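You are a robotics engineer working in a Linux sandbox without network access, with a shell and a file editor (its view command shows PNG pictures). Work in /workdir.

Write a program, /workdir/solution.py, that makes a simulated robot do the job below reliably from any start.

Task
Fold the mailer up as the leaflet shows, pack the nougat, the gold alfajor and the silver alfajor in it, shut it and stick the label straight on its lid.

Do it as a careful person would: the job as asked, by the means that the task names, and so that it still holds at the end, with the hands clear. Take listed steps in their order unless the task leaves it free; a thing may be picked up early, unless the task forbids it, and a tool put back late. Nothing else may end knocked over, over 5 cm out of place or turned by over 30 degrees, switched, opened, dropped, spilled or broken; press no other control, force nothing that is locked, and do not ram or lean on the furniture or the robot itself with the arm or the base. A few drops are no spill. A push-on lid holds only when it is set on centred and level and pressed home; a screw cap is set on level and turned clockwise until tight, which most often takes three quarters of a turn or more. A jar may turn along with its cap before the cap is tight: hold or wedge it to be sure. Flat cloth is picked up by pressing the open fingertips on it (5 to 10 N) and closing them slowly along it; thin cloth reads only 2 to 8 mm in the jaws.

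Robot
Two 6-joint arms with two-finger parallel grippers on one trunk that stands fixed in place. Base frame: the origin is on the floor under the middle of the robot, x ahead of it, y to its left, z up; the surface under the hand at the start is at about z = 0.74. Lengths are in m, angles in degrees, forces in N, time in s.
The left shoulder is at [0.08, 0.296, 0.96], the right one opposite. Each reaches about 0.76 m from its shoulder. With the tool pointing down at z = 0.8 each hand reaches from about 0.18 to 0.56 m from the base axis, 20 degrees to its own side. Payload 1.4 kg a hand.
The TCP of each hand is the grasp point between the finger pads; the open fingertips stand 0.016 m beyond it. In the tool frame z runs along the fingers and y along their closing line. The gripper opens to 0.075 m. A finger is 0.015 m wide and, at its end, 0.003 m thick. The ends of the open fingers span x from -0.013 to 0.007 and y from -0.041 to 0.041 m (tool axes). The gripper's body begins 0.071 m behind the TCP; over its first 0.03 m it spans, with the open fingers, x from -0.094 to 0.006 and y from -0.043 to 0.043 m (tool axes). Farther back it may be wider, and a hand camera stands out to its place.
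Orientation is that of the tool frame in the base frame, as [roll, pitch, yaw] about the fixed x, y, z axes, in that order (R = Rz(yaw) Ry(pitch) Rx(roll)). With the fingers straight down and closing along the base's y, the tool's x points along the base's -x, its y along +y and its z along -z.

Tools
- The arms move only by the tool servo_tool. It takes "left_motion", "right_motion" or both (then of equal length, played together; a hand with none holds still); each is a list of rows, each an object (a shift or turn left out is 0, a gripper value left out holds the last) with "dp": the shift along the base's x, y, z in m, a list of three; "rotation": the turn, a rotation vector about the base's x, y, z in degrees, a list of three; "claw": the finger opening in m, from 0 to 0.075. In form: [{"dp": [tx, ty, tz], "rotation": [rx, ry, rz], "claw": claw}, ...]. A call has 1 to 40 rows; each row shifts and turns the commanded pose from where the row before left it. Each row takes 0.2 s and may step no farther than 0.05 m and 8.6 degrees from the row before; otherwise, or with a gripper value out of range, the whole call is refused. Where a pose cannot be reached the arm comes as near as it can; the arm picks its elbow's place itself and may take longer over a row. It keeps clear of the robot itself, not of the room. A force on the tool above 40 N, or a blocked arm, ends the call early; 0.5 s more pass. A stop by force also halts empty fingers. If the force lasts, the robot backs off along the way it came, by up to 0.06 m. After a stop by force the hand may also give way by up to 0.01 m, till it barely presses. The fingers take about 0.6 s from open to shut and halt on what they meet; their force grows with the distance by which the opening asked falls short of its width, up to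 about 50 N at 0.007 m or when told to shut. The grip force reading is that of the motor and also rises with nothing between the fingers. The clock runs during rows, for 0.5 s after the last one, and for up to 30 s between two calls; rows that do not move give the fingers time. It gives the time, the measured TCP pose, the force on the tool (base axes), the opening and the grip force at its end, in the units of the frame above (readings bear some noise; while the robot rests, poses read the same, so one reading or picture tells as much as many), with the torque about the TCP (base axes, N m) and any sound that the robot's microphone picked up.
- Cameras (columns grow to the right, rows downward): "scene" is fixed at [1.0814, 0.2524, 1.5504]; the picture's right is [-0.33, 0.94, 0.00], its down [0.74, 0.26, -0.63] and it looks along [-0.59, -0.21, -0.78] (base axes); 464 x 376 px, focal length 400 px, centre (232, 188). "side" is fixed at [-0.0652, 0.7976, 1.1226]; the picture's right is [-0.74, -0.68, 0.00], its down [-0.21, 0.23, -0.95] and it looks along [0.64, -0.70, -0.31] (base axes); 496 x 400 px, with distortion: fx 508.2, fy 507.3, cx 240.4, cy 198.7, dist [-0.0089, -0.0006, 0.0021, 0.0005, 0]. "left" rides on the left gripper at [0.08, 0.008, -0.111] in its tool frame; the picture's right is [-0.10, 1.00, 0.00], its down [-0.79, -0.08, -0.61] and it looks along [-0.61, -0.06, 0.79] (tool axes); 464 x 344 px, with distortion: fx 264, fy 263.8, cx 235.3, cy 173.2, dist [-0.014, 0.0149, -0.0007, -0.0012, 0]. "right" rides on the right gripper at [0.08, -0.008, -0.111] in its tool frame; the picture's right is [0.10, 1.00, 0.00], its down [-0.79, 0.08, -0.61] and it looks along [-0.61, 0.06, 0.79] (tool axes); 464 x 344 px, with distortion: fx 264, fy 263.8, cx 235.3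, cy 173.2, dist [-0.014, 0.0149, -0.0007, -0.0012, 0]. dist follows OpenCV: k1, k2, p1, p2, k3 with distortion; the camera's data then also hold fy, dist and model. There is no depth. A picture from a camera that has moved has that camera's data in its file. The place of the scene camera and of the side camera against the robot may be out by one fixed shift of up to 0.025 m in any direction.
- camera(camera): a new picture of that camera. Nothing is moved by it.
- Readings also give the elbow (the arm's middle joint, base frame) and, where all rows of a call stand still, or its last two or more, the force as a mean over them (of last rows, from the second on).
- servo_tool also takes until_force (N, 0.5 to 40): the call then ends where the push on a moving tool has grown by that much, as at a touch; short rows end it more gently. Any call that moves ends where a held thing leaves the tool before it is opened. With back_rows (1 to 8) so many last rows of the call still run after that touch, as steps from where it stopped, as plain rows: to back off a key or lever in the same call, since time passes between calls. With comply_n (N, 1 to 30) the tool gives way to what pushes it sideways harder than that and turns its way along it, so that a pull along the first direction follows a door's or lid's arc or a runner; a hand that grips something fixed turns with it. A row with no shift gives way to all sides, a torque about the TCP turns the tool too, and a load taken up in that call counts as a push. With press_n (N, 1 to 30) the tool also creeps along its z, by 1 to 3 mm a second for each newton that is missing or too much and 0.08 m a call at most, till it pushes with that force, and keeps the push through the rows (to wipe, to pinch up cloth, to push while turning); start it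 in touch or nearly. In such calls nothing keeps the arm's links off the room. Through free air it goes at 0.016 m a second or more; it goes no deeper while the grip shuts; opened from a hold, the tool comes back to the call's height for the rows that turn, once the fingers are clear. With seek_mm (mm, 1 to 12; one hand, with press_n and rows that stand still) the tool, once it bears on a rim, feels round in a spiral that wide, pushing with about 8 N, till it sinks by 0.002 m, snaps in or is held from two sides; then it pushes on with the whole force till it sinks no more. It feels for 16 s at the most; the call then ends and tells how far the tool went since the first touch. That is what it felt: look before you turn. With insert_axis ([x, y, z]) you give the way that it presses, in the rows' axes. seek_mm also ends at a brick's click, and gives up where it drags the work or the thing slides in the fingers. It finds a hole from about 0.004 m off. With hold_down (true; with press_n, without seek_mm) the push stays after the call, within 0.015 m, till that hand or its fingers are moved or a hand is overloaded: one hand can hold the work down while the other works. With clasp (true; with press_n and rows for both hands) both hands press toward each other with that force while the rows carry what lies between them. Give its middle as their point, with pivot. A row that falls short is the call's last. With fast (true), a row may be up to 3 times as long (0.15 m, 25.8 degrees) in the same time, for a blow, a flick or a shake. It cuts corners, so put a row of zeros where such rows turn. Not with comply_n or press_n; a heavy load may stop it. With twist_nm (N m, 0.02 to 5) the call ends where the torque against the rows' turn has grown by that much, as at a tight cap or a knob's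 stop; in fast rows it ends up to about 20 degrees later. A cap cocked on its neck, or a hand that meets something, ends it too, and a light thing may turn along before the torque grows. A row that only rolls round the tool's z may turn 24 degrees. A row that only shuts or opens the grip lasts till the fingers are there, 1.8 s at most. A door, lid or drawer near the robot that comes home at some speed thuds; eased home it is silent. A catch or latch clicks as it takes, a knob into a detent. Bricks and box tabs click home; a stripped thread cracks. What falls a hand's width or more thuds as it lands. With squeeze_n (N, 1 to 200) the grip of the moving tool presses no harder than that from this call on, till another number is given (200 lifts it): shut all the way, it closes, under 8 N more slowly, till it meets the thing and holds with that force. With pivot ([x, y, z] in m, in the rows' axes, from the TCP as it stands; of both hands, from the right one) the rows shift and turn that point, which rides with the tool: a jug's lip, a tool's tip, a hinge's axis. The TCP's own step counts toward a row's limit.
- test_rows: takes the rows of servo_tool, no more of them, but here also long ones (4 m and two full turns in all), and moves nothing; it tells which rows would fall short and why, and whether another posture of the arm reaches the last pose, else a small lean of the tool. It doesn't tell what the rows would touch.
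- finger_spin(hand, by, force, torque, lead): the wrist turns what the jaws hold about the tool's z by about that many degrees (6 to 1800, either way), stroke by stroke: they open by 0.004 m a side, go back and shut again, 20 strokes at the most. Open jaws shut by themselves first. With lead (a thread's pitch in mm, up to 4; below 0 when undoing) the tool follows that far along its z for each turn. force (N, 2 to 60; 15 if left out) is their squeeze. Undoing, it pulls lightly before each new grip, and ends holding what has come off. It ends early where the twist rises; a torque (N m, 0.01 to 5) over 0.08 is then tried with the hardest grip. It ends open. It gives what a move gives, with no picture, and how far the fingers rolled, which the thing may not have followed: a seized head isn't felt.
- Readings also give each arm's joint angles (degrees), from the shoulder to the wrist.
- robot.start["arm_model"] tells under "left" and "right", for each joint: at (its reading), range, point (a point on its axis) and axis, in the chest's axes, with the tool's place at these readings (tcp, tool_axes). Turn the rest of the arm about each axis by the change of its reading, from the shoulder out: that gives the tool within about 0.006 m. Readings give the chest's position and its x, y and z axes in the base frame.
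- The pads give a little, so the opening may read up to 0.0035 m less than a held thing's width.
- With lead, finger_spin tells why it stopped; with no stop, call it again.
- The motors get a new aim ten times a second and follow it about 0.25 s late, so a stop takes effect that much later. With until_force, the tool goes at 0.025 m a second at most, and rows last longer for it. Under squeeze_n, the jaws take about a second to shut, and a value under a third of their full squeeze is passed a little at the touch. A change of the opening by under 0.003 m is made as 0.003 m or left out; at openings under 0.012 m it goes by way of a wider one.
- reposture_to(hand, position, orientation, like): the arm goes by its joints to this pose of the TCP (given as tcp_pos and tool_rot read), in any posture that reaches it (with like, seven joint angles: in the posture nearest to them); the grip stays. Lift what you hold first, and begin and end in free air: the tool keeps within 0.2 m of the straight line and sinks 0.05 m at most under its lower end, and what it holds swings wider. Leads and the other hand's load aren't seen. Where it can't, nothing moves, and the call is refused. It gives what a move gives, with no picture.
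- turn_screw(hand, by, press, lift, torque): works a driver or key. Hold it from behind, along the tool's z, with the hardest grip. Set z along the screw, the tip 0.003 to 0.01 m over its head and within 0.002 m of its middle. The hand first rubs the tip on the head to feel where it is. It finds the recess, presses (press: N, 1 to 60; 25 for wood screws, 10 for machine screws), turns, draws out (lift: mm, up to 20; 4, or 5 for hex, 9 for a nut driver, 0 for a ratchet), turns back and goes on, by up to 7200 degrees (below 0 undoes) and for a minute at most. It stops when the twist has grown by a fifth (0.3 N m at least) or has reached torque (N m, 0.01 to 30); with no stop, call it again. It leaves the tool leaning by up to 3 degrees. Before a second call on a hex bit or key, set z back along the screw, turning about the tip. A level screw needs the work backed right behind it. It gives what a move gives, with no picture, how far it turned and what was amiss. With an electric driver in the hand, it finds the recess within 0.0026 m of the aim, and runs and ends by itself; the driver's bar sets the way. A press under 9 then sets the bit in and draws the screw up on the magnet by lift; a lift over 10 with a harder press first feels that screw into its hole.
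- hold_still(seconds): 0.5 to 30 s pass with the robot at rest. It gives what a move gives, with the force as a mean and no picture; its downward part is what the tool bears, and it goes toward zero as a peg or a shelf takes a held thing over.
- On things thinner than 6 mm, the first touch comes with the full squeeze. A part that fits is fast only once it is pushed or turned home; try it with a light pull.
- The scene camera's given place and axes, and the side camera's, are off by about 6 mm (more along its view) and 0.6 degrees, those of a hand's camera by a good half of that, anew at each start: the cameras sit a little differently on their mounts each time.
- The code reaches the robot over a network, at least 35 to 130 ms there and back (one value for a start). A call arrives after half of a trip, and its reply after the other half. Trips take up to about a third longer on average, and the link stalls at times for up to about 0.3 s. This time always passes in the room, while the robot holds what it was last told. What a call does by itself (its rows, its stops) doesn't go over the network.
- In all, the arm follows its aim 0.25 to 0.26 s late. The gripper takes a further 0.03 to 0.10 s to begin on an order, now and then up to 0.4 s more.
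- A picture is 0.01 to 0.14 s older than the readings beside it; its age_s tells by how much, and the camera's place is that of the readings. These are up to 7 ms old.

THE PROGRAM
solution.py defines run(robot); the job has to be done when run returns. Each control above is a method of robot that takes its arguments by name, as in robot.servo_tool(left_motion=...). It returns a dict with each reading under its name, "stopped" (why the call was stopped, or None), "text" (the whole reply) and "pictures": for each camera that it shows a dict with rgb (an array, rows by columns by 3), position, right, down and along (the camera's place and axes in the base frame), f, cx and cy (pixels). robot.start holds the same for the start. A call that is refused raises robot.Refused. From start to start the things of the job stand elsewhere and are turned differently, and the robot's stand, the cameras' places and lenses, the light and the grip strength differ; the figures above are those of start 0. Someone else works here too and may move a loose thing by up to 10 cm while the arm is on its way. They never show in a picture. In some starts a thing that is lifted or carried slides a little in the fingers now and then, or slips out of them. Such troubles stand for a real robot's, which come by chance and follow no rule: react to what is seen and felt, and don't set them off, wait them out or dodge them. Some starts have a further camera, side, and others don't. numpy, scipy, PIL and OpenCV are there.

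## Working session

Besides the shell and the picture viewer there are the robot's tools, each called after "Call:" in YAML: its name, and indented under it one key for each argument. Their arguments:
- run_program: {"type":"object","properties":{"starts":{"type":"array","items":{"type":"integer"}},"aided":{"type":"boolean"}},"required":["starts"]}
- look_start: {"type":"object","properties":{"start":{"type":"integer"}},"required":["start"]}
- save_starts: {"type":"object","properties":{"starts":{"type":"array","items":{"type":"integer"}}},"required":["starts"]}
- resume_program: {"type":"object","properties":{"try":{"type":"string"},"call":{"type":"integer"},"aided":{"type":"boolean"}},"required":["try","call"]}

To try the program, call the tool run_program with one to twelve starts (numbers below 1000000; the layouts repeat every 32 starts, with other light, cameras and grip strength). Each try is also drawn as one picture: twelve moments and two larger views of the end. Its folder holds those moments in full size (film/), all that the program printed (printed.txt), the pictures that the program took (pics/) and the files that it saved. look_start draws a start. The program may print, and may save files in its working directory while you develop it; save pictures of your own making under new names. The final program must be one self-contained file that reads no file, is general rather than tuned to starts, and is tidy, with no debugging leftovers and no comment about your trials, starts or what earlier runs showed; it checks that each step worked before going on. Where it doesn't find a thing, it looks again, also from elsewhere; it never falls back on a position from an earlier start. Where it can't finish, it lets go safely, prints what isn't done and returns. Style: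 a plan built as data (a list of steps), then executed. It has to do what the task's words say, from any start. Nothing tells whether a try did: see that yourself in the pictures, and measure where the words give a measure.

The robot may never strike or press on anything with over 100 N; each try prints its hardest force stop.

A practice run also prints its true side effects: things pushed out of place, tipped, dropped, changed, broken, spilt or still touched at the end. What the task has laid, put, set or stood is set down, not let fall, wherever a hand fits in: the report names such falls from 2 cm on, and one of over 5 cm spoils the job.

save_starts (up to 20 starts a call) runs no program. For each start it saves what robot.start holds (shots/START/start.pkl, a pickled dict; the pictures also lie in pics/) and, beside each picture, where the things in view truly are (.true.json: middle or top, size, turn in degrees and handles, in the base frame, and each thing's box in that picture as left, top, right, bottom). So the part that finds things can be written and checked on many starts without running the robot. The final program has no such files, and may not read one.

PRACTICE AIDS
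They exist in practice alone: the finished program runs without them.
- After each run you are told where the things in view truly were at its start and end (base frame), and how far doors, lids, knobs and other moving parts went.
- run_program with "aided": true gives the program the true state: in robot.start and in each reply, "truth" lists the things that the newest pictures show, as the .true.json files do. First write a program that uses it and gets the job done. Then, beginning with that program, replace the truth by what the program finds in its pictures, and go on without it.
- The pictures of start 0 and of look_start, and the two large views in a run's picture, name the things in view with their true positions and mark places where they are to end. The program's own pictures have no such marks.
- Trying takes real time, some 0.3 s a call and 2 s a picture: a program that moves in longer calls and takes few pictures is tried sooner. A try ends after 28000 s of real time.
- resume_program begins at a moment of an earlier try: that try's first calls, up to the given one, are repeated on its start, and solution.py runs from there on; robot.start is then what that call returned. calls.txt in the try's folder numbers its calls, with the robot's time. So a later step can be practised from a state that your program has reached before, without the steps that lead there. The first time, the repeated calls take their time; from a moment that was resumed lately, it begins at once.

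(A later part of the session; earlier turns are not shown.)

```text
truly, at the start (base frame, m): mailer middle [0.46, 0.159, 0.741], turned -82.0 degrees; nougat middle [0.718, 0.327, 0.748], turned -154.0 degrees; mailer inside top [0.464, 0.16, 0.743], turned -82.0 degrees; gold alfajor middle [0.607, -0.04, 0.749], turned -53.0 degrees; silver alfajor middle [0.385, -0.311, 0.749], turned 65.0 degrees; label middle [0.545, -0.209, 0.815], turned -80.0 degrees; mailer left inner wall middle [0.432, 0.356, 0.741], turned to 0.0 degrees (shut 90.0, open 0.0); mailer left wall top middle [0.437, 0.318, 0.741], turned to 0.0 degrees (shut 90.0, open 0.0); mailer left front ear middle [0.357, 0.25, 0.741], turned to -0.0 degrees (shut 90.0, open 0.0); mailer right front ear middle [0.387, 0.044, 0.741], turned to -0.0 degrees (shut 90.0, open 0.0); mailer right inner wall middle [0.489, -0.038, 0.741], turned to 0.0 degrees (shut 90.0, open 0.0); mailer right wall top middle [0.483, 0.001, 0.741], turned to 0.0 degrees (shut 90.0, open 0.0); mailer left outer wall middle [0.443, 0.278, 0.741], turned to -0.0 degrees (shut 90.0, open 0.0); mailer right outer wall middle [0.477, 0.041, 0.741], turned to -0.0 degrees (shut 90.0, open 0.0); label feeder middle [0.585, -0.202, 0.777], turned -80.0 degrees; mailer front wall middle [0.371, 0.147, 0.741], turned to -0.0 degrees (shut 90.0, open 0.0)
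truly, at the end (base frame, m): mailer middle [0.419, -0.002, 0.741], turned -97.0 degrees; nougat middle [0.412, -0.037, 0.751], turned 166.0 degrees; mailer inside top [0.423, -0.002, 0.743], turned -97.0 degrees; gold alfajor middle [0.426, 0.02, 0.752], turned -81.0 degrees; silver alfajor middle [0.423, 0.017, 0.77], turned 114.0 degrees; label middle [0.416, -0.017, 0.814], turned -99.0 degrees; steel spout middle [0.341, -0.625, 0.764], turned -90.0 degrees; mailer left wall top middle [0.429, 0.078, 0.814], turned to 90.5 degrees (shut 90.0, open 0.0); mailer left front ear middle [0.399, 0.082, 0.777], turned to 89.5 degrees (shut 90.0, open 0.0); mailer right wall top middle [0.409, -0.081, 0.815], turned to 88.8 degrees (shut 90.0, open 0.0); soda charger middle [0.45, -0.605, 0.78], turned -90.0 degrees; mailer left outer wall middle [0.43, 0.081, 0.778], turned to 89.6 degrees (shut 90.0, open 0.0); mailer right front ear middle [0.379, -0.077, 0.777], turned to 89.5 degrees (shut 90.0, open 0.0); mailer left inner wall middle [0.429, 0.074, 0.779], turned to 88.9 degrees (shut 90.0, open 0.0); mailer left lid wing middle [0.43, 0.07, 0.785], turned to 89.2 degrees (shut 90.0, open 0.0); mailer right outer wall middle [0.409, -0.085, 0.778], turned to 89.6 degrees (shut 90.0, open 0.0)
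truly, parts that move: mailer left inner wall turns from 90 (shut) to 0 (open) degrees: 0 at the start, 0 to 104.2 on the way, 88.9 at the end; mailer left wall top turns from 90 (shut) to 0 (open) degrees: 0 at the start, 0 to 98.5 on the way, 90.5 at the end; mailer left front ear turns from 90 (shut) to 0 (open) degrees: -0 at the start, -2.5 to 140.5 on the way, 89.5 at the end; mailer right front ear turns from 90 (shut) to 0 (open) degrees: -0 at the start, -2.6 to 140.9 on the way, 89.5 at the end; mailer right inner wall turns from 90 (shut) to 0 (open) degrees: 0 at the start, 0 to 118.4 on the way, 90.6 at the end; mailer right wall top turns from 90 (shut) to 0 (open) degrees: 0 at the start, -0.2 to 93.9 on the way, 88.8 at the end; mailer left outer wall turns from 90 (shut) to 0 (open) degrees: -0 at the start, -0 to 90 on the way, 89.6 at the end; mailer right outer wall turns from 90 (shut) to 0 (open) degrees: -0 at the start, -2.5 to 90.3 on the way, 89.6 at the end

start 1066: the program ran to its end; ended at 1497 s after 839 calls; force stops 0; side effects: none; picture: runs/088_start1066/film.png
truly, at the start (base frame, m): mailer middle [0.446, 0.039, 0.741], turned -108.0 degrees; nougat middle [0.683, 0.224, 0.748], turned 120.0 degrees; mailer inside top [0.45, 0.038, 0.743], turned -108.0 degrees; gold alfajor middle [0.524, -0.237, 0.749], turned -158.0 degrees; silver alfajor middle [0.323, -0.429, 0.749], turned -131.0 degrees; label middle [0.415, -0.386, 0.815], turned -76.0 degrees; steel spout middle [0.291, -0.775, 0.764], turned -90.0 degrees; soda charger middle [0.4, -0.755, 0.78], turned -90.0 degrees; white filler sleeve middle [0.4, -0.81, 0.779], turned -90.0 degrees; drying block middle [0.355, -0.81, 0.76], turned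 -90.0 degrees; red trigger middle [0.325, -0.845, 0.769], turned -90.0 degrees; dip tube middle [0.4, -0.865, 0.839], turned -90.0 degrees; label feeder middle [0.454, -0.377, 0.777], turned -76.0 degrees; mailer left front ear middle [0.394, 0.166, 0.741], turned to -0.0 degrees (shut 90.0, open 0.0); mailer left inner wall middle [0.508, 0.228, 0.741], turned to 0.0 degrees (shut 90.0, open 0.0); mailer left wall top middle [0.496, 0.191, 0.741], turned to 0.0 degrees (shut 90.0, open 0.0)
truly, at the end (base frame, m): mailer middle [0.4, 0.02, 0.741], turned -89.0 degrees; nougat middle [0.406, -0.017, 0.751], turned 174.0 degrees; mailer inside top [0.404, 0.02, 0.743], turned -89.0 degrees; silver alfajor middle [0.406, 0.04, 0.77], turned 178.0 degrees; label middle [0.406, -0.001, 0.814], turned -91.0 degrees; label feeder middle [0.454, -0.377, 0.777], turned -76.0 degrees; mailer left wall top middle [0.399, 0.101, 0.815], turned to 85.1 degrees (shut 90.0, open 0.0); mailer left front ear middle [0.369, 0.1, 0.777], turned to 89.5 degrees (shut 90.0, open 0.0); mailer left outer wall middle [0.399, 0.104, 0.778], turned to 89.7 degrees (shut 90.0, open 0.0); mailer right wall top middle [0.401, -0.06, 0.815], turned to 88.8 degrees (shut 90.0, open 0.0); mailer left inner wall middle [0.399, 0.097, 0.779], turned to 95.1 degrees (shut 90.0, open 0.0); mailer left lid wing middle [0.402, 0.093, 0.785], turned to 88.3 degrees (shut 90.0, open 0.0); mailer right front ear middle [0.371, -0.06, 0.777], turned to 89.5 degrees (shut 90.0, open 0.0); mailer left back ear middle [0.429, 0.101, 0.776], turned to 89.5 degrees (shut 90.0, open 0.0); mailer right outer wall middle [0.401, -0.063, 0.778], turned to 89.6 degrees (shut 90.0, open 0.0); mailer right inner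 wall middle [0.401, -0.056, 0.779], turned to 90.6 degrees (shut 90.0, open 0.0)
truly, parts that move: mailer left front ear turns from 90 (shut) to 0 (open) degrees: -0 at the start, -6.7 to 140.4 on the way, 89.5 at the end; mailer left inner wall turns from 90 (shut) to 0 (open) degrees: 0 at the start, -0.1 to 109.5 on the way, 95.1 at the end; mailer left wall top turns from 90 (shut) to 0 (open) degrees: 0 at the start, -0.1 to 99.1 on the way, 85.1 at the end; mailer right inner wall turns from 90 (shut) to 0 (open) degrees: 0 at the start, 0 to 111 on the way, 90.6 at the end; mailer right outer wall turns from 90 (shut) to 0 (open) degrees: -0 at the start, -0.9 to 90.3 on the way, 89.6 at the end; mailer left outer wall turns from 90 (shut) to 0 (open) degrees: -0 at the start, -0 to 90.3 on the way, 89.7 at the end; mailer right front ear turns from 90 (shut) to 0 (open) degrees: -0 at the start, -6.7 to 140.7 on the way, 89.5 at the end; mailer right back ear turns from 90 (shut) to 0 (open) degrees: 0 at the start, 0 to 141.2 on the way, 89.5 at the end

start 1044: the program ran to its end; ended at 1340 s after 726 calls; force stops 0; side effects: none; picture: runs/088_start1044/film.png
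truly, at the start (base frame, m): mailer middle [0.447, 0.111, 0.741], turned -82.0 degrees; nougat middle [0.761, 0.306, 0.748], turned 86.0 degrees; mailer inside top [0.451, 0.112, 0.743], turned -82.0 degrees; gold alfajor middle [0.499, -0.255, 0.749], turned -48.0 degrees; silver alfajor middle [0.558, -0.404, 0.749], turned -18.0 degrees; label middle [0.591, -0.221, 0.815], turned -80.0 degrees; steel spout middle [0.391, -0.675, 0.764], turned -90.0 degrees; mailer left inner wall middle [0.419, 0.309, 0.741], turned to 0.0 degrees (shut 90.0, open 0.0); soda charger middle [0.5, -0.655, 0.78], turned -90.0 degrees; red trigger middle [0.425, -0.745, 0.769], turned -90.0 degrees; mailer left wall top middle [0.425, 0.27, 0.741], turned to 0.0 degrees (shut 90.0, open 0.0); drying block middle [0.455, -0.71, 0.76], turned -90.0 degrees; white filler sleeve middle [0.5, -0.71, 0.779], turned -90.0 degrees; mailer left front ear middle [0.344, 0.202, 0.741], turned to -0.0 degrees (shut 90.0, open 0.0); mailer left outer wall middle [0.43, 0.23, 0.741], turned to -0.0 degrees (shut 90.0, open 0.0); dip tube middle [0.5, -0.765, 0.839], turned -90.0 degrees
truly, at the end (base frame, m): mailer middle [0.427, 0.007, 0.741], turned -89.0 degrees; nougat middle [0.427, -0.034, 0.751], turned -6.0 degrees; mailer inside top [0.431, 0.007, 0.743], turned -89.0 degrees; gold alfajor middle [0.429, 0.026, 0.752], turned -53.0 degrees; silver alfajor middle [0.428, 0.025, 0.77], turned 37.0 degrees; label middle [0.428, -0.008, 0.814], turned -91.0 degrees; mailer left wall top middle [0.426, 0.087, 0.814], turned to 90.4 degrees (shut 90.0, open 0.0); mailer right wall top middle [0.428, -0.073, 0.815], turned to 86.8 degrees (shut 90.0, open 0.0); mailer left front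 ear middle [0.396, 0.087, 0.777], turned to 89.5 degrees (shut 90.0, open 0.0); mailer right front ear middle [0.398, -0.074, 0.777], turned to 89.5 degrees (shut 90.0, open 0.0); mailer left outer wall middle [0.426, 0.09, 0.778], turned to 89.6 degrees (shut 90.0, open 0.0); mailer right outer wall middle [0.428, -0.077, 0.778], turned to 89.6 degrees (shut 90.0, open 0.0); mailer left inner wall middle [0.426, 0.083, 0.779], turned to 89.0 degrees (shut 90.0, open 0.0); mailer left lid wing middle [0.428, 0.079, 0.785], turned to 89.2 degrees (shut 90.0, open 0.0); mailer right inner wall middle [0.428, -0.069, 0.779], turned to 92.6 degrees (shut 90.0, open 0.0); mailer right lid wing middle [0.43, -0.065, 0.785], turned to 89.2 degrees (shut 90.0, open 0.0)
truly, parts that move: mailer left inner wall turns from 90 (shut) to 0 (open) degrees: 0 at the start, 0 to 109.1 on the way, 89 at the end; mailer left wall top turns from 90 (shut) to 0 (open) degrees: 0 at the start, -0.1 to 98.3 on the way, 90.4 at the end; mailer left front ear turns from 90 (shut) to 0 (open) degrees: -0 at the start, -1.4 to 140.4 on the way, 89.5 at the end; mailer left outer wall turns from 90 (shut) to 0 (open) degrees: -0 at the start, -0.1 to 90.3 on the way, 89.6 at the end; mailer right inner wall turns from 90 (shut) to 0 (open) degrees: 0 at the start, 0 to 123.6 on the way, 92.6 at the end; mailer left back ear turns from 90 (shut) to 0 (open) degrees: 0 at the start, 0 to 141.5 on the way, 89.5 at the end; mailer right front ear turns from 90 (shut) to 0 (open) degrees: -0 at the start, -1.4 to 140.8 on the way, 89.5 at the end; mailer right wall top turns from 90 (shut) to 0 (open) degrees: 0 at the start, -0.4 to 90.8 on the way, 86.8 at the end
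```

```bash
cd /workdir; tail -8 runs/088_start1061/calls.txt | cut -c1-420; echo; grep -n "force\|stop" runs/088_start1100/calls.txt | head -5 | cut -c1-300; tail -75 runs/088_start1100/calls.txt | cut -c1-170; ls runs/088_start1100/pics | grep png | tail -45 | tr '\n' ' '; cat src/k_label.py
```

```text
650 1180.8 s servo_tool
651 1183.2 s servo_tool
652 1184.7 s hold_still
653 1185.7 s servo_tool
654 1188.0 s servo_tool
655 1190.6 s servo_tool
656 1194.4 s test_rows
657 1199.6 s test_rows

673 1212.0 s camera
674 1212.1 s camera
675 1214.2 s test_rows
676 1219.5 s servo_tool
677 1219.6 s camera
678 1219.6 s camera
679 1219.7 s camera
680 1221.4 s servo_tool
681 1222.4 s servo_tool
682 1223.3 s servo_tool
683 1225.1 s servo_tool
684 1226.6 s servo_tool
685 1228.4 s servo_tool
686 1229.1 s test_rows
687 1236.2 s servo_tool
688 1236.3 s camera
689 1236.3 s camera
690 1236.4 s camera
691 1237.0 s test_rows
692 1239.9 s servo_tool
693 1240.0 s camera
694 1244.6 s servo_tool
695 1244.6 s camera
696 1244.7 s camera
697 1249.6 s servo_tool
698 1249.7 s camera
699 1249.8 s camera
700 1252.3 s servo_tool
701 1252.4 s camera
702 1252.4 s camera
703 1254.2 s servo_tool
704 1254.3 s camera
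705 1254.3 s camera
706 1255.9 s servo_tool
707 1256.0 s camera
708 1256.0 s camera
709 1259.0 s servo_tool
710 1262.2 s camera
711 1262.2 s camera
712 1262.3 s camera
713 1264.0 s test_rows
714 1268.7 s servo_tool
715 1268.8 s camera
716 1268.8 s camera
717 1268.9 s camera
718 1270.8 s servo_tool
719 1271.8 s servo_tool
720 1272.7 s servo_tool
721 1274.5 s servo_tool
722 1276.0 s servo_tool
723 1277.8 s servo_tool
724 1278.6 s test_rows
725 1284.3 s servo_tool
726 1284.4 s camera
727 1284.4 s camera
728 1284.5 s camera
729 1285.1 s test_rows
730 1288.1 s servo_tool
731 1288.1 s camera
732 1292.7 s servo_tool
733 1292.8 s camera
734 1292.9 s camera
735 1298.0 s servo_tool
736 1298.0 s camera
737 1298.1 s camera
738 1300.7 s servo_tool
739 1300.7 s camera
740 1300.8 s camera
741 1302.5 s servo_tool
742 1302.6 s camera
743 1302.7 s camera
744 1304.2 s servo_tool
745 1304.3 s camera
746 1304.3 s camera
747 1307.3 s servo_tool
698_right.png 700_left.png 701_right.png 703_left.png 704_right.png 706_scene.png 707_left.png 708_right.png 711_scene.png 712_left.png 713_right.png 722_scene.png 723_left.png 724_right.png 727_scene.png 729_left.png 730_right.png 732_left.png 733_right.png 735_left.png 736_right.png 738_left.png 739_right.png 741_left.png 742_right.png 744_scene.png 745_left.png 746_right.png 749_scene.png 750_left.png 751_right.png 760_scene.png 761_left.png 762_right.png 765_scene.png 767_left.png 768_right.png 770_left.png 771_right.png 773_left.png 774_right.png 776_left.png 777_right.png 779_left.png 780_right.png 

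# ---------------------------------------------------------------- the label
# Its x points from the end that the fingers hold to the far one.

LABEL_OVER_BOX = LOOKS["label"]._replace(ground="bare", turns=(-12, 0, 12))
UPRIGHT_RANGES = {"heading": (-140, 140), "pitch": (-10, 10, 32), "roll": (-28, 0, 28)}
LAYING_RANGES = {"slope": (6, 8, 22), **UPRIGHT_RANGES}


def upright(job, p):
    return facing(yaw_of(job.mailer.frame) + p["heading"], p["pitch"], p["roll"])


def label_place(mailer, turn):
    return mailer.frame @ pose((0.002, -0.021, HEIGHT + CARD / 2), rot(EZ, turn))


def dab(point, axes):
    """The shut fingertips press the label on at a point."""
    spot = foremost(axes, -EZ)
    return Stop(tool_at(point, axes, spot), 0.0, -6 * EZ, ("lid",), spot)


def laying(job, p, hand, grip, turn):
    """The moments in which a label, held with this grip, is laid on the lid and held down while the fingers leave it."""
    place, other, axes = label_place(job.mailer, turn), job.other(hand), upright(job, p)
    held = Stop(place @ turn_about(EX * LABEL_LENGTH / 2, EY, p["slope"]) @ np.linalg.inv(grip), 0.0, touch=("lid", "front"))
    loose, down = held.but(EZ * 0.003, claw=0.008), dab(apply(place, EX * (LABEL_LENGTH / 2 - 0.013)), axes)
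    light, watching = down.but(force=NO_FORCE), Stop(looking_at(place[:3, 3] + EZ * 0.05, axes, 0.11, 0.3), 0.0)
    stops = [("start", {hand: held.but(EZ * 0.045), other: watching}), ("near", {hand: held.but(EZ * 0.03), other: light.but(EZ * 0.075)}),
             ("near", {hand: held.but(EZ * 0.014), other: light.but(EZ * 0.03)}), ("lay", {hand: held}), ("press", {other: light}), ("press", {other: down}),
             ("loose", {hand: loose}), ("out", {hand: loose.back(0.045)}), ("leave", {other: light}), ("leave", {other: light.but(EZ * 0.04)})]
    return [Moment(phase, job.mailer, stop) for phase, stop in stops]


def label_holder(job):
    return next((hand for hand in job.rig.hands.values() if hand.carries), None)


class Inspect(Action):
    """Takes a close look at the label on its feeder."""

    seen = False

    def done(self, job):
        return self.seen

    def ways(self, job):
        return [(job.rig.right,), (job.rig.left,)]

    def ranges(self, job, hand):
        return UPRIGHT_RANGES

    def look(self, job):
        pass

    def script(self, job, p, hand):
        return [Moment("start", job.mailer, {hand: Stop(looking_at(job.label[:3, 3], upright(job, p), 0.11, 0.3), 0.0)})]

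    def run(self, job, script, hand):
        job.find("label")
        self.seen = True


class Peel(Action):
    """Pinches the end of the label that juts out from the feeder, with a grip that also serves to lay it, and lifts it off."""

    tries, ignores, bite, misses = 4, ("label",), 0.015, 0
    name = "label"  #dev

    def done(self, job):
        return label_holder(job) is not None

    def ways(self, job):
        return [(hand, flip, turn) for hand in (job.rig.right, job.rig.left) for turn in (0, 180) for flip in (1, -1)]

    def ranges(self, job, *way):
        return {"aim": (-92, 92), "dip": (6, 8, 40), "v": (-0.015, 0, 0.015), **LAYING_RANGES}

    def held(self, p, flip, dip):
        """The tool's pose in the label's frame."""
        tip = np.stack(np.broadcast_arrays(self.bite - LABEL_LENGTH / 2 - 0.007 * np.abs(np.sin(np.radians(p["aim"]))), p["v"], 0), -1)
        return tool_at(tip, rot(EZ, p["aim"]) @ rot(EY, dip) @ np.array([flip * EY, flip * EZ, EX]).T, EZ * TIP)

    def script(self, job, p, hand, flip, turn):
        around = Stop(job.label @ self.held(p, flip, p["dip"]), 0.018 + 0.035 * np.tan(np.radians(p["dip"])), touch=("label feeder",))
        around = around.but(EZ * (0, -0.005, 0.005, -0.008)[self.misses % 4])
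        shut, along = around.but(claw=0.0), job.label[:3, 0]
        stops = [("start", around.but(-along * (self.bite + 0.013))), ("around", around), ("shut", shut), ("lift", shut.but(EZ * 0.02 - along * 0.003)), ("lift", shut.but(EZ * 0.07 - along * 0.015))]
        later = laying(job, p, hand, np.linalg.inv(self.held(p, flip, 0 * p["dip"])), turn)
        return [Moment(phase, job.mailer, {hand: stop}) for phase, stop in stops] + [Moment("later", job.mailer, later[k].stops) for k in (0, 3, 5, 7)]

    def run(self, job, script, hand, flip, turn):
        rig, label, around = job.rig, Thing("label", job.label), stop_of(script, "around", hand)
        for back in (0, 0.004, 0.008):
            rig.move({hand: around.but(-job.label[:3, 0] * back)}, 0.04)
            rig.settle([hand], 0.001, 2)
            rig.move({hand: Stop(hand.goal, 0.0)}, 0.02, rest=5)
            trace("  opening", hand.opening)  #dev
            if hand.opening < 0.0012:
                break
            rig.grip(hand, around.claw)
        grip = inv(hand.tool()) @ job.label
        bend = np.cross(grip[:3, 2], EY * np.sign(grip[1, 2]))
        grip = turn_about(EZ * TIP, bend, math.degrees(math.asin(np.linalg.norm(bend)))) @ grip
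        if label.fits(hand.opening):
            job.play(script, "lift", 0.04, jaws=False)
        if label.fits(hand.opening):
            hand.carries, hand.grip = label, pose(grip[:3, 3] * (1, 0, 1), grip[:3, :3])
            job.fixtures.pop("label", None)
        else:
            rig.grip(hand, around.claw)
            rig.move({hand: script[0].stops[hand]}, 0.04)
            self.bite, self.misses = self.bite + 0.002, self.misses + 1
            Inspect().perform(job)


class Stick(Action):
    """Lays the label on the lid. The other hand holds its far end down while the fingers let go of the near one."""

    name = "label"  #dev

    def done(self, job):
        return label_holder(job) is None

    def ways(self, job):
        return [(label_holder(job), turn) for turn in (0, 180)]

    def ranges(self, job, *way):
        return LAYING_RANGES

    def look(self, job):
        job.look()
        hand = label_holder(job)
        score, found = spot(job.views(), LABEL_OVER_BOX, hand.tool() @ hand.grip, (0.02, 0.02))
        show_find(job, "label", score, found)  #dev
        if score > job.SURE:
            hand.grip = inv(hand.tool()) @ found

    def script(self, job, p, hand, turn):
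        return laying(job, p, hand, hand.grip, turn)

    def run(self, job, script, hand, turn):
        rig = job.rig
        job.play(script, "near", 0.06, again=1)
        rig.settle([hand], 0.001, 3)
        job.play(script, "lay", 0.02, again=1)
        job.play(script, "press", 0.03, again=1)
        rig.wait(1.0)
        job.play(script, "loose", 0.02, again=2)
        job.play(script, "out", 0.03, again=2)
        hand.carries = None
        job.play(script, "leave", 0.06, again=2)


class Smooth(Action):
    """Presses the label on all over with a fingertip, after a look at how it lies."""

    DABS = [(0, 0), (-0.017, 0), (0.017, 0), (0.034, 0.019), (0, 0.019), (-0.034, 0.019), (-0.034, -0.019), (0, -0.019), (0.034, -0.019)]
    place, pressed = None, False
    name = "label"  #dev

    def done(self, job):
        return self.pressed

    def ways(self, job):
        return [(job.rig.left,), (job.rig.right,)]

    def ranges(self, job, hand):
        return UPRIGHT_RANGES

    def look(self, job):
        job.look()
        score, found = spot(job.views(), LABEL_OVER_BOX, label_place(job.mailer, 0), (0.025, 0.04))
        show_find(job, "label", score, found)  #dev
        self.place = found if score > job.SURE else None

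    def script(self, job, p, hand):
        place, axes = label_place(job.mailer, 0) if self.place is None else self.place, upright(job, p)
        stops = [("start", Stop(looking_at(label_place(job.mailer, 0)[:3, 3], axes, 0.11, 0.3), 0.0))]
        for number, (u, v) in enumerate(self.DABS):
            down = dab(apply(place, (u, v, 0)), axes)
            light = down.but(force=NO_FORCE)
            stops += [(f"dab{number}", stop) for stop in (light.but(EZ * 0.015), light, down, down, down, light, light.but(EZ * 0.015))]
        return [Moment(phase, job.mailer, {hand: stop}) for phase, stop in stops + [("leave", light.but(EZ * 0.06))]]

    def run(self, job, script, hand):
        if self.place is None:
            return
        for number in range(len(self.DABS)):
            job.play(script, f"dab{number}", 0.045, again=1)
        job.play(script, "leave", 0.06, again=1)
        askew = wrap(yaw_of(self.place) - yaw_of(job.mailer.frame), 180)
        self.pressed = True
        if abs(askew) > 6:
            print(f"The label lies {abs(askew):.0f} degrees askew.")
```

```bash
cd /workdir; cat src/d_robot.py
```

```text
# ---------------------------------------------------------------- the robot

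TIP = 0.016
FRICTION = np.radians([0.41, 0.32, 0.48, 1.0, 0.92, 0.93])
FRICTION_PER_LOAD = np.radians([0, 0.14, 0.13, 0.14, 0, 0])
SCATTER = np.radians([0.12, 0.2, 0.3, 0.3, 0.15, 0.15])
BACKLASH = np.radians([0.13, 0.10, 0.06, 0.17, 0.12, 0.14])
STIFFNESS = vec(80, 80, 80, 10, 10, 10)
ROW_TIME = 0.2


class Unfinished(Exception):
    """A step could not be done."""


class Stop:
    """A point of a hand's path: its pose, its jaw opening, the force that it exerts at a spot of the tool,
    and what its fingers may touch. The pose may be an array of candidates."""

    def __init__(self, tool, claw=None, force=(0, 0, 0), touch=(), spot=(0, 0, TIP)):
        self.tool, self.claw, self.force, self.touch, self.spot = tool, claw, np.asarray(force, float), touch, spot

    def load(self):
        return np.r_[self.force, self.spot]

    def but(self, shift=(0, 0, 0), **changes):
        other = copy.copy(self)
        other.__dict__.update(changes)
        other.tool = pose(other.tool[..., :3, 3] + shift, other.tool[..., :3, :3])
        return other

    def carried(self, motion):
        return self.but(tool=motion @ self.tool)

    def back(self, distance):
        """Drawn back along the fingers, without force."""
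        return self.but(self.tool[..., :3, 2] * -np.asarray(distance)[..., None], force=np.zeros(3))


class Hand:
    """One arm: what its motors read, where it was told to be, and where its tool truly is."""

    def __init__(self, name, start):
        self.name, self.side = name, SIDES[name]
        self.chain = Chain(start["arm_model"][name], np.array(start["chest position"]))
        self.offset = np.zeros(6)
        self.lean = np.zeros(6)
        self.habit = np.tile([1.0, 0.0], (6, 1))
        self.habit_doubt = np.tile(np.diag([0.15, math.radians(0.25)]) ** 2, (6, 1, 1))
        self.calibrated, self.adrift, self.carries, self.grip = False, False, None, None
        self.read(start)
        self.aim = self.reading.copy()
        self.goal = self.tool()
        self.claw, self.load, self.touch = self.opening, np.zeros(6), ()
        self.mount = self.nominal_mount = inv(self.reading) @ View(start["pictures"][name]).given

    def read(self, reply):
        name = self.name
        turn = Rotation.from_euler("xyz", reply[name + "_tool_rot"], degrees=True).as_matrix()
        self.reading = pose(reply[name + "_tcp_pos"], turn)
        self.motor = self.chain.inverse(self.reading, np.radians(reply[name + "_joint angles"])[Chain.JOINTS], rounds=3)[0]
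        self.opening, self.squeeze = float(reply[name + "_grip_width"]), float(reply[name + "_grip_force"])
        self.wrench = np.r_[reply[name + "_contact_force"], reply[name + "_torque"]]  #dev

    def joints(self):
        return self.motor + self.offset - BACKLASH * self.lean

    def tool(self):
        return self.chain.forward(self.joints())

    def limits(self, spare=0.0):
        low = self.chain.low + self.offset + 0.035
        low[2] = max(low[2], math.radians(21))
        return low + spare, self.chain.high + self.offset - 0.035 - spare

    def solve(self, target, seed=None, spare=0.0):
        """True joint angles for a pose, and by how much it is missed; spare keeps them off their limits."""
        limits = self.limits(spare)
        return self.chain.inverse(target, np.clip(self.chain.postures(target)[0], *limits) if seed is None else seed, limits)

    def band(self, q):
        return FRICTION + FRICTION_PER_LOAD * np.abs(self.chain.load(q))

    def lead(self, q, lean):
        """How far a command has to be ahead of the motors to keep them going that way."""
        return self.habit[:, 0] * self.band(q) * lean + self.habit[:, 1]

    def asked(self):
        return self.chain.inverse(self.aim, self.motor)[0]

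    def learn(self, moved):
        """Adapts the friction's size and bias to how far the joints trail after a move through free air."""
        miss = self.asked() - self.motor - self.lead(self.motor, self.lean)
        for j, band in enumerate(self.band(self.motor)):
            if moved[j] and abs(miss[j]) < 0.02:
                slope = vec(band * self.lean[j], 1)
                spread = self.habit_doubt[j] @ slope
                gain = spread / (slope @ spread + SCATTER[j] ** 2)
                self.habit[j] += gain * miss[j]
                self.habit_doubt[j] -= 0.9 * np.outer(gain, spread)

    def held(self):
        """The stop at which the hand was last told to stay."""
        return Stop(self.goal, self.claw, self.load[:3], self.touch, self.load[3:])

    def command(self, q, lean, load):
        """The pose to ask for, so that the joints rest at q when they come from the side of lean and exert the load."""
        jac, tool = self.chain.jacobian(q)
        torques = jac.T @ np.r_[load[:3], np.cross(tool[:3, :3] @ load[3:], load[:3])]
        wanted = q - self.offset + BACKLASH * lean + self.lead(q, lean) + torques / STIFFNESS
        return self.chain.forward(np.clip(wanted, self.chain.low + 0.006, self.chain.high - 0.006))

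    def push(self):
        """The force that the tool exerts, as far as the joints' lag shows it while they move."""
        torque = STIFFNESS * (self.asked() - self.motor - self.lead(self.motor, self.lean))
        weight = 1 / (STIFFNESS * SCATTER)
        return np.linalg.lstsq(self.chain.jacobian(self.motor)[0][:3].T * weight[:, None], torque * weight, rcond=None)[0]


def between(a, b, share):
    return nudge(a, gap(a, b) * share)


def row_of(step):
    return {"dp": step[:3].tolist(), "rotation": np.degrees(step[3:]).tolist()}


class Rig:
    """Moves the hands along paths of true tool poses and takes pictures whose poses are corrected."""

    def __init__(self, robot):
        self.robot = robot
        self.hands = {name: Hand(name, robot.start) for name in SIDES}
        self.left, self.right = self.hands["left"], self.hands["right"]
        self.fixed = [name for name in ("scene", "side") if name in robot.start["pictures"]]
        self.fixed_pose = {}
        self.card_green = {}
        self.clicks = 0
        self.reply = robot.start  #dev

    def take(self, reply):
        self.reply = reply  #dev
        self.clicks += sum(line.count("click") for line in reply["text"].split("\n") if line.startswith("heard"))
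        for hand in self.hands.values():
            hand.read(reply)
        return reply

    def play(self, commands, claws=None, **options):
        """Sends commanded poses, one a row, as many for each hand. Tells whether all rows ran."""
        rows = {hand: [] for hand in commands}
        last = {hand: hand.aim for hand in commands}
        for k in range(len(next(iter(commands.values())))):
            steps = {hand: gap(last[hand], poses[k]) for hand, poses in commands.items()}
            parts = int(max(max(np.linalg.norm(d[:3]) / 0.048, np.linalg.norm(d[3:]) / 0.145) for d in steps.values())) + 1
            for hand, d in steps.items():
                for _ in range(parts):
                    row = row_of(d / parts)
                    if claws and hand in claws:
                        hand.claw = row["claw"] = float(np.clip(claws[hand][k], 0, 0.075))
                    rows[hand].append(row)
                last[hand] = commands[hand][k]
        count = len(next(iter(rows.values())))
        for first in range(0, count, 40):
            motions = {hand.name + "_motion": part[first:first + 40] for hand, part in rows.items()}
            reply = self.take(self.robot.servo_tool(**motions, **options))
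            if reply["stopped"] or "out of reach" in reply["text"]:
                trace("cut short", reply["stopped"], [line for line in reply["text"].split("\n") if "reach" in line])  #dev
                self.recover(commands)
                return False
        for hand in commands:
            hand.aim = last[hand]
        return True

    def allows(self, hand, commands):
        """Whether the robot finds that these commanded poses keep clear of itself."""
        poses = [hand.aim] + commands[::-(len(commands) // 40 + 1)][::-1]
        reply = self.robot.test_rows(**{hand.name + "_motion": [row_of(gap(*pair)) for pair in zip(poses, poses[1:])]})
        return "would meet" not in reply["text"]

    def anchor(self, hand):
        """Commands the pose where the hand is, so that its aim is known again."""
        hand.aim, hand.goal, hand.load = hand.reading.copy(), hand.tool(), np.zeros(6)
        turn = Rotation.from_matrix(hand.aim[:3, :3]).as_euler("xyz", degrees=True)
        try:
            self.take(self.robot.reposture_to(hand=hand.name, position=hand.aim[:3, 3].tolist(), orientation=turn.tolist()))
            hand.adrift = False
        except self.robot.Refused:
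            trace("anchor refused")  #dev
            hand.adrift = True

    def recover(self, moved):
        """A call that ends early resets the aims of both hands. A hand that was only bearing down takes up its load again."""
        for hand in self.hands.values():
            held = hand.held()
            self.anchor(hand)
            if hand not in moved and held.force.any():
                self.move({hand: held}, 0.05, jaws=False)

    def follow(self, tracks, rest=1, jaws=True, probe=False, **options):
        """Runs tracks of rows (true joint angles, opening, load), leading each joint by its friction; with probe, only if the robot allows."""
        commands, claws = {}, {}
        for hand, track in tracks.items():
            track = track + track[-1:] * rest
            lean, before, commands[hand] = hand.lean.copy(), hand.joints(), []
            for q, _, load in track:
                moving = np.abs(q - before) > 0.002
                lean = np.where(moving, np.sign(q - before), lean)
                before = np.where(moving, q, before)
                commands[hand].append(hand.command(q, lean, load))
            if probe and not self.allows(hand, commands[hand]):
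                return False
            claws[hand] = [claw for _, claw, _ in track]
            hand.lean, hand.goal, hand.load = lean, hand.chain.forward(track[-1][0]), track[-1][2]
        return self.play(commands, claws if jaws else None, **options)

    def move(self, paths, speed=0.12, free=False, again=0, **options):
        """Takes each hand through its stops: on straight lines, or by its joints where free.
        If the robot cuts that short, it is taken up so many times again from where the hands have got to."""
        paths = {hand: path if isinstance(path, list) else [path] for hand, path in paths.items()}
        legs, leg_of_row = max(len(path) for path in paths.values()), []
        tracks = {hand: [] for hand in paths}
        at = {}
        for hand in paths:
            begin = hand.held() if hand.load[:3].any() else Stop(hand.tool(), hand.claw)
            at[hand] = (begin, hand.solve(begin.tool, hand.joints())[0])
        for leg in range(legs):
            ends, count = {}, 1
            for hand, path in paths.items():
                (begin, q), end = at[hand], path[min(leg, len(path) - 1)]
                q_end = hand.solve(end.tool, None if free else q)[0]
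                miss = np.linalg.norm(gap(hand.chain.forward(q_end), end.tool) * (1, 1, 1, 0.1, 0.1, 0.1))  #dev
                if miss > 0.002:  #dev
                    trace("miss", hand.name, round(miss, 4), np.degrees(q_end).round())  #dev
                ends[hand] = (end.but(claw=begin.claw if end.claw is None else end.claw), q_end)
                way = gap(begin.tool, end.tool)
                way = max(np.linalg.norm(way[:3]), 0.2 * np.linalg.norm(way[3:]), 0.2 * np.abs(q_end - q).max())
                count = max(count, math.ceil(way / (speed * ROW_TIME)), math.ceil(np.linalg.norm(end.force - begin.force) / 4))
            shares = np.arange(1, count + 1) / count
            if leg == legs - 1 and speed > 0.05:
                shares = np.r_[shares[:-1], 1 - 0.45 / count, 1 - 0.12 / count, 1]
            leg_of_row += [leg] * len(shares)
            for hand in paths:
                (begin, q), (end, q_end) = at[hand], ends[hand]
                for share in shares:
                    q = at[hand][1] + (q_end - at[hand][1]) * share if free else hand.solve(between(begin.tool, end.tool, share), q)[0]
                    claw = begin.claw + (end.claw - begin.claw) * (np.clip(2.5 * share - 1, 0, 1) if free else share)
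                    tracks[hand].append((q, claw, begin.load() + (end.load() - begin.load()) * share))
                at[hand] = (end, q)
        for hand, path in paths.items():
            hand.touch = path[-1].touch
        done = self.follow(tracks, **options)
        if done and free:
            for hand, track in tracks.items():
                hand.learn(np.abs(track[-1][0] - track[-6:][0][0]) > 0.03)
        if done or not again:
            return done
        leg = leg_of_row[np.argmin(sum(np.linalg.norm([q - hand.joints() for q, _, _ in track], axis=1) for hand, track in tracks.items()))]
        trace("  again from leg", leg, "of", legs)  #dev
        return self.move({hand: path[min(leg, len(path) - 1):] for hand, path in paths.items()}, speed, free, again - 1, **options)

    def grip(self, hand, opening, **options):
        """Moves the jaws alone."""
        self.play({hand: [hand.aim] * 3}, {hand: [opening] * 3}, **options)

    def wait(self, seconds):
        if self.take(self.robot.hold_still(seconds=seconds))["stopped"]:
            self.recover(())

    def settle(self, hands, within=0.001, tries=3):
        """Corrects what friction has left between the hands and their goals."""
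        for _ in range(tries):
            off = [h for h in hands if np.linalg.norm(gap(h.tool(), h.goal)[:3]) > within]
            if not off:
                return
            commands = {}
            for hand in off:
                error = hand.solve(hand.goal, hand.joints())[0] - hand.joints()
                wrong = np.abs(error) > 0.0015
                turning = wrong & (error * hand.lean <= 0)
                hand.lean = np.where(turning, np.sign(error), hand.lean)
                lead, needed = hand.asked() - hand.motor, hand.lead(hand.motor, hand.lean)
                lead = np.where(turning, needed + 2 * BACKLASH * hand.lean, np.where(wrong, (lead + needed) / 2, lead))
                wanted = np.clip(hand.motor + lead + error * wrong, hand.chain.low + 0.006, hand.chain.high - 0.006)
                commands[hand] = [hand.chain.forward(wanted)] * 2
            self.play(commands)

    def view(self, name, picture=None):
        """A picture from a camera, with its best known pose and the robot marked as hiding what it covers."""
        view = View(picture or self.robot.camera(camera=name)["pictures"][name])
        own = self.hands.get(name)
        if own:
            view.motor, view.lean = own.motor.copy(), own.lean.copy()
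            points, axes, tool = own.chain.frames(own.joints())
            camera = tool @ own.mount
            jac = np.vstack([np.cross(axes, camera[:3, 3] - points).T, axes.T])
            doubt = np.radians([0.12, 0.12, 0.15, 0.2, 0.2, 0.25] if own.calibrated else [1.5, 1.5, 1.5, 2, 2, 4])
            floor = [0.0005] * 3 + [0.001] * 3 if own.calibrated else [0.004] * 3 + [0.005] * 3
            view.expect(camera, jac @ np.diag(doubt ** 2) @ jac.T + np.diag(floor) ** 2)
        elif name in self.fixed_pose:
            view.expect(*self.fixed_pose[name])
        for hand in self.hands.values():
            points, _, tool = hand.chain.frames(hand.joints())
            exact = hand.calibrated and (own or name in self.fixed_pose)
            margin = 0.003 if exact and hand is own else 0.006 if exact or hand is own else 0.015
            for piece in gripper_pieces(hand.opening)[:-3 if hand is own else None]:
                view.hide(apply(tool, piece), margin)
            if hand is not own:
                for a, b in ((1, 2), (2, 3), (3, 5), (4, 5)):
                    view.hide(np.array([points[a], points[b], points[b] + 1e-3]), 0.045)
        if name not in self.card_green and card_colour(view) is not None:
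            self.card_green[name] = card_colour(view)
        view.judge_by(self.card_green.get(name, CARD_GREEN))
        view.name = name
        return view
```

View /workdir/runs/088_start1100/film.png

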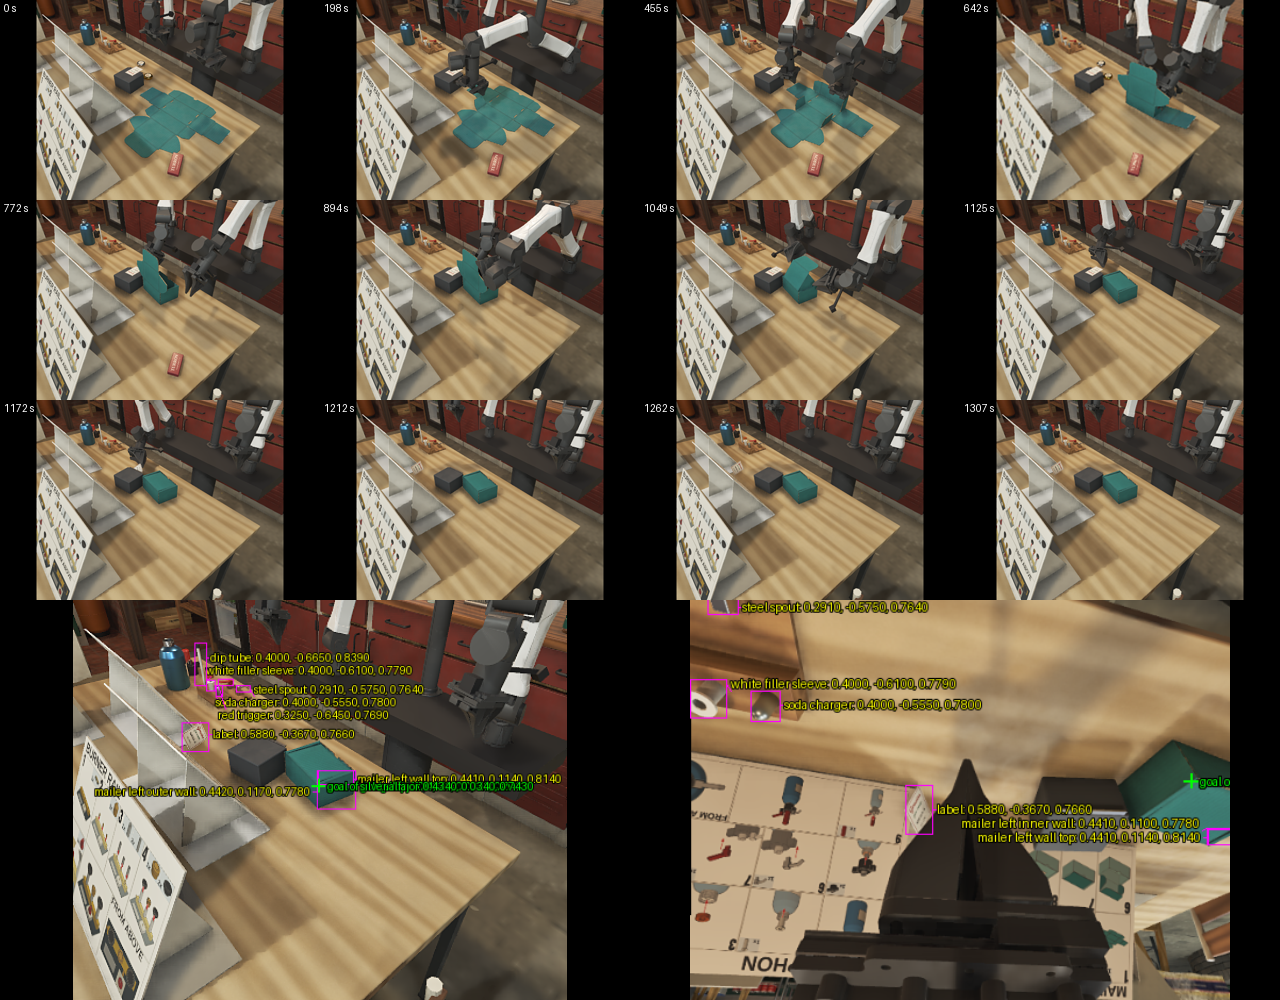

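```bash
cd /workdir; sed -n 615,672p runs/088_start1100/calls.txt | tr '\n' ';'; echo; ls runs/088_start1100/pics | grep png | tail -75 | head -32 | tr '\n' ' '; echo; cat seq.py; cat runs/088_start1061/printed.txt; ls runs/088_start1061; sed -n 635,660p runs/088_start1061/calls.txt | tr '\n' ';'; grep -rl "broke the call" runs/*/printed.txt runs/*/log.txt 2>/dev/null; ls runs | grep -c ^087; df -h /workdir | tail -1
```

```text
615 1140.3 s test_rows;616 1143.4 s servo_tool;617 1143.5 s camera;618 1148.0 s servo_tool;619 1148.1 s camera;620 1148.2 s camera;621 1153.1 s servo_tool;622 1153.2 s camera;623 1153.2 s camera;624 1155.8 s servo_tool;625 1155.9 s camera;626 1156.0 s camera;627 1157.7 s servo_tool;628 1157.8 s camera;629 1157.8 s camera;630 1159.4 s servo_tool;631 1159.5 s camera;632 1159.5 s camera;633 1162.5 s servo_tool;634 1165.8 s camera;635 1165.8 s camera;636 1165.9 s camera;637 1167.5 s test_rows;638 1172.0 s servo_tool;639 1172.0 s camera;640 1172.1 s camera;641 1172.2 s camera;642 1173.9 s servo_tool;643 1174.8 s servo_tool;644 1175.8 s servo_tool;645 1177.6 s servo_tool;646 1178.9 s servo_tool;647 1180.5 s servo_tool;648 1181.2 s test_rows;649 1186.2 s servo_tool;650 1186.2 s camera;651 1186.3 s camera;652 1186.3 s camera;653 1186.9 s test_rows;654 1190.1 s servo_tool;655 1190.1 s camera;656 1194.7 s servo_tool;657 1194.7 s camera;658 1194.8 s camera;659 1199.8 s servo_tool;660 1199.8 s camera;661 1199.9 s camera;662 1202.0 s servo_tool;663 1202.1 s camera;664 1202.2 s camera;665 1203.9 s servo_tool;666 1204.0 s camera;667 1204.0 s camera;668 1205.6 s servo_tool;669 1205.7 s camera;670 1205.7 s camera;671 1208.7 s servo_tool;672 1212.0 s camera;
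637_right.png 646_scene.png 647_left.png 648_right.png 651_scene.png 653_left.png 654_right.png 656_left.png 657_right.png 659_left.png 660_right.png 662_left.png 663_right.png 665_left.png 666_right.png 668_scene.png 669_left.png 670_right.png 673_scene.png 674_left.png 675_right.png 684_scene.png 685_left.png 686_right.png 689_scene.png 691_left.png 692_right.png 694_left.png 695_right.png 697_left.png 698_right.png 700_left.png 
import sys,cv2,glob,numpy as np,os
run=sys.argv[1]; fs=sorted(glob.glob(f'/workdir/runs/{run}/pics/*.png'))
if ':' in sys.argv[2]:
    a,b=[int(x) if x else None for x in sys.argv[2].split(':')]; fs=[f for f in fs if len(sys.argv)<4 or any(k in f.split('/')[-1] for k in sys.argv[3].split(','))][a:b]
else: fs=[f for n in sys.argv[2].split(',') for f in fs if os.path.basename(f).startswith('%03d_'%int(n))]
ims=[]
for f in fs:
    im=cv2.resize(cv2.imread(f),(464,344)); cv2.putText(im,os.path.basename(f),(3,14),0,0.5,(0,255,255)); ims.append(im)
while len(ims)%3: ims.append(ims[0]*0)
cv2.imwrite('/workdir/v/a.png',np.vstack([np.hstack(ims[i:i+3]) for i in range(0,len(ims),3)]))
Stopped, as the controller broke the call off; the robot may have moved. Not done: press the label on.
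The hands are not parked, as the controller broke the call off; the robot may have moved.
calls.txt
film
film.png
pics
printed.txt
solution.py
635 1164.9 s servo_tool;636 1166.1 s test_rows;637 1168.1 s servo_tool;638 1168.1 s test_rows;639 1171.9 s servo_tool;640 1171.9 s camera;641 1172.0 s camera;642 1172.0 s camera;643 1172.2 s camera;644 1172.3 s camera;645 1172.3 s camera;646 1176.3 s servo_tool;647 1177.3 s servo_tool;648 1178.3 s servo_tool;649 1179.2 s servo_tool;650 1180.8 s servo_tool;651 1183.2 s servo_tool;652 1184.7 s hold_still;653 1185.7 s servo_tool;654 1188.0 s servo_tool;655 1190.6 s servo_tool;656 1194.4 s test_rows;657 1199.6 s test_rows;runs/088_start1061/printed.txt
0
/dev/vda        252G   17G   65G  21% /
```

View /workdir/runs/088_start1061/film.png

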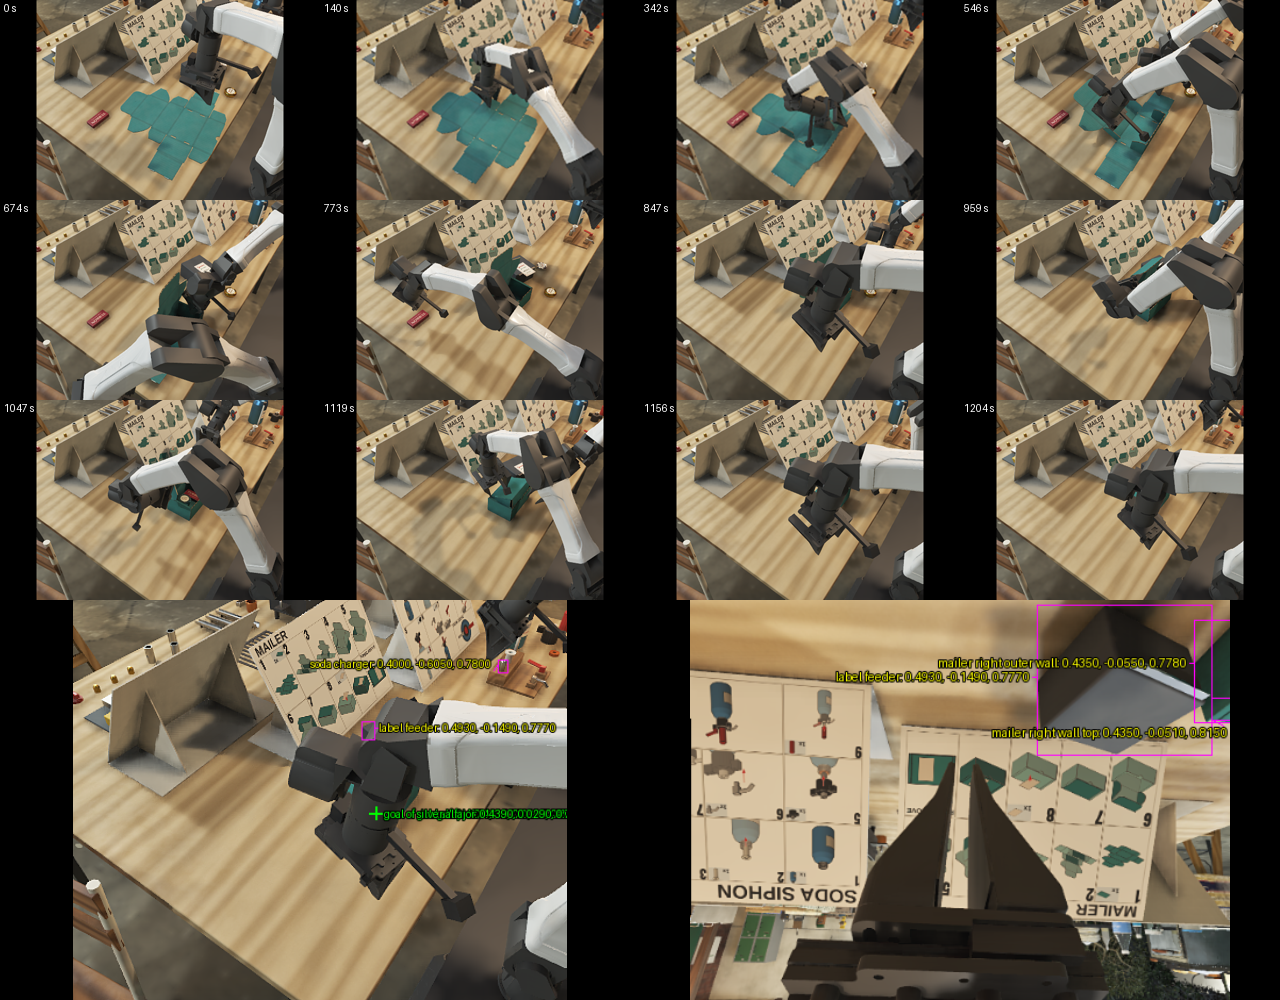

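```bash
cd /workdir; sed -n 580,615p runs/088_start1100/calls.txt | tr '\n' ';'; echo; ls runs/088_start1100/pics | grep png | tail -90 | head -16 | tr '\n' ' '; python3 - <<'E'
import glob,os
fs=sorted(glob.glob('/workdir/runs/088_start1100/pics/*.png'))
ns=[os.path.basename(f) for f in fs if 615<=int(os.path.basename(f)[:3])<=675 and ('right' in f or 'scene' in f)]
print(ns)
sel=[n[:3] for n in ns]
sel=[n for n in sel if int(n)<=651][-9:]+['670','673','675']
os.system('python3 seq.py 088_start1100 '+','.join(sel))
E
```

```text
580 1084.8 s servo_tool;581 1088.0 s servo_tool;582 1090.2 s servo_tool;583 1090.2 s camera;584 1090.3 s camera;585 1090.3 s camera;586 1092.7 s servo_tool;587 1107.2 s hold_still;588 1110.4 s servo_tool;589 1110.5 s camera;590 1110.5 s camera;591 1110.6 s camera;592 1111.6 s test_rows;593 1116.2 s servo_tool;594 1116.2 s test_rows;595 1118.2 s servo_tool;596 1118.3 s camera;597 1118.3 s camera;598 1118.4 s camera;599 1120.1 s test_rows;600 1125.1 s servo_tool;601 1125.2 s camera;602 1125.2 s camera;603 1125.2 s camera;604 1126.9 s servo_tool;605 1127.9 s servo_tool;606 1128.8 s servo_tool;607 1130.6 s servo_tool;608 1132.0 s servo_tool;609 1133.5 s servo_tool;610 1134.9 s test_rows;611 1139.5 s servo_tool;612 1139.5 s camera;613 1139.6 s camera;614 1139.7 s camera;615 1140.3 s test_rows;
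593_right.png 598_scene.png 599_left.png 600_right.png 617_scene.png 618_left.png 619_right.png 623_scene.png 624_left.png 625_right.png 630_scene.png 631_left.png 632_right.png 635_scene.png 636_left.png 637_right.png ['617_scene.png', '619_right.png', '623_scene.png', '625_right.png', '630_scene.png', '632_right.png', '635_scene.png', '637_right.png', '646_scene.png', '648_right.png', '651_scene.png', '654_right.png', '657_right.png', '660_right.png', '663_right.png', '666_right.png', '668_scene.png', '670_right.png', '673_scene.png', '675_right.png']
```

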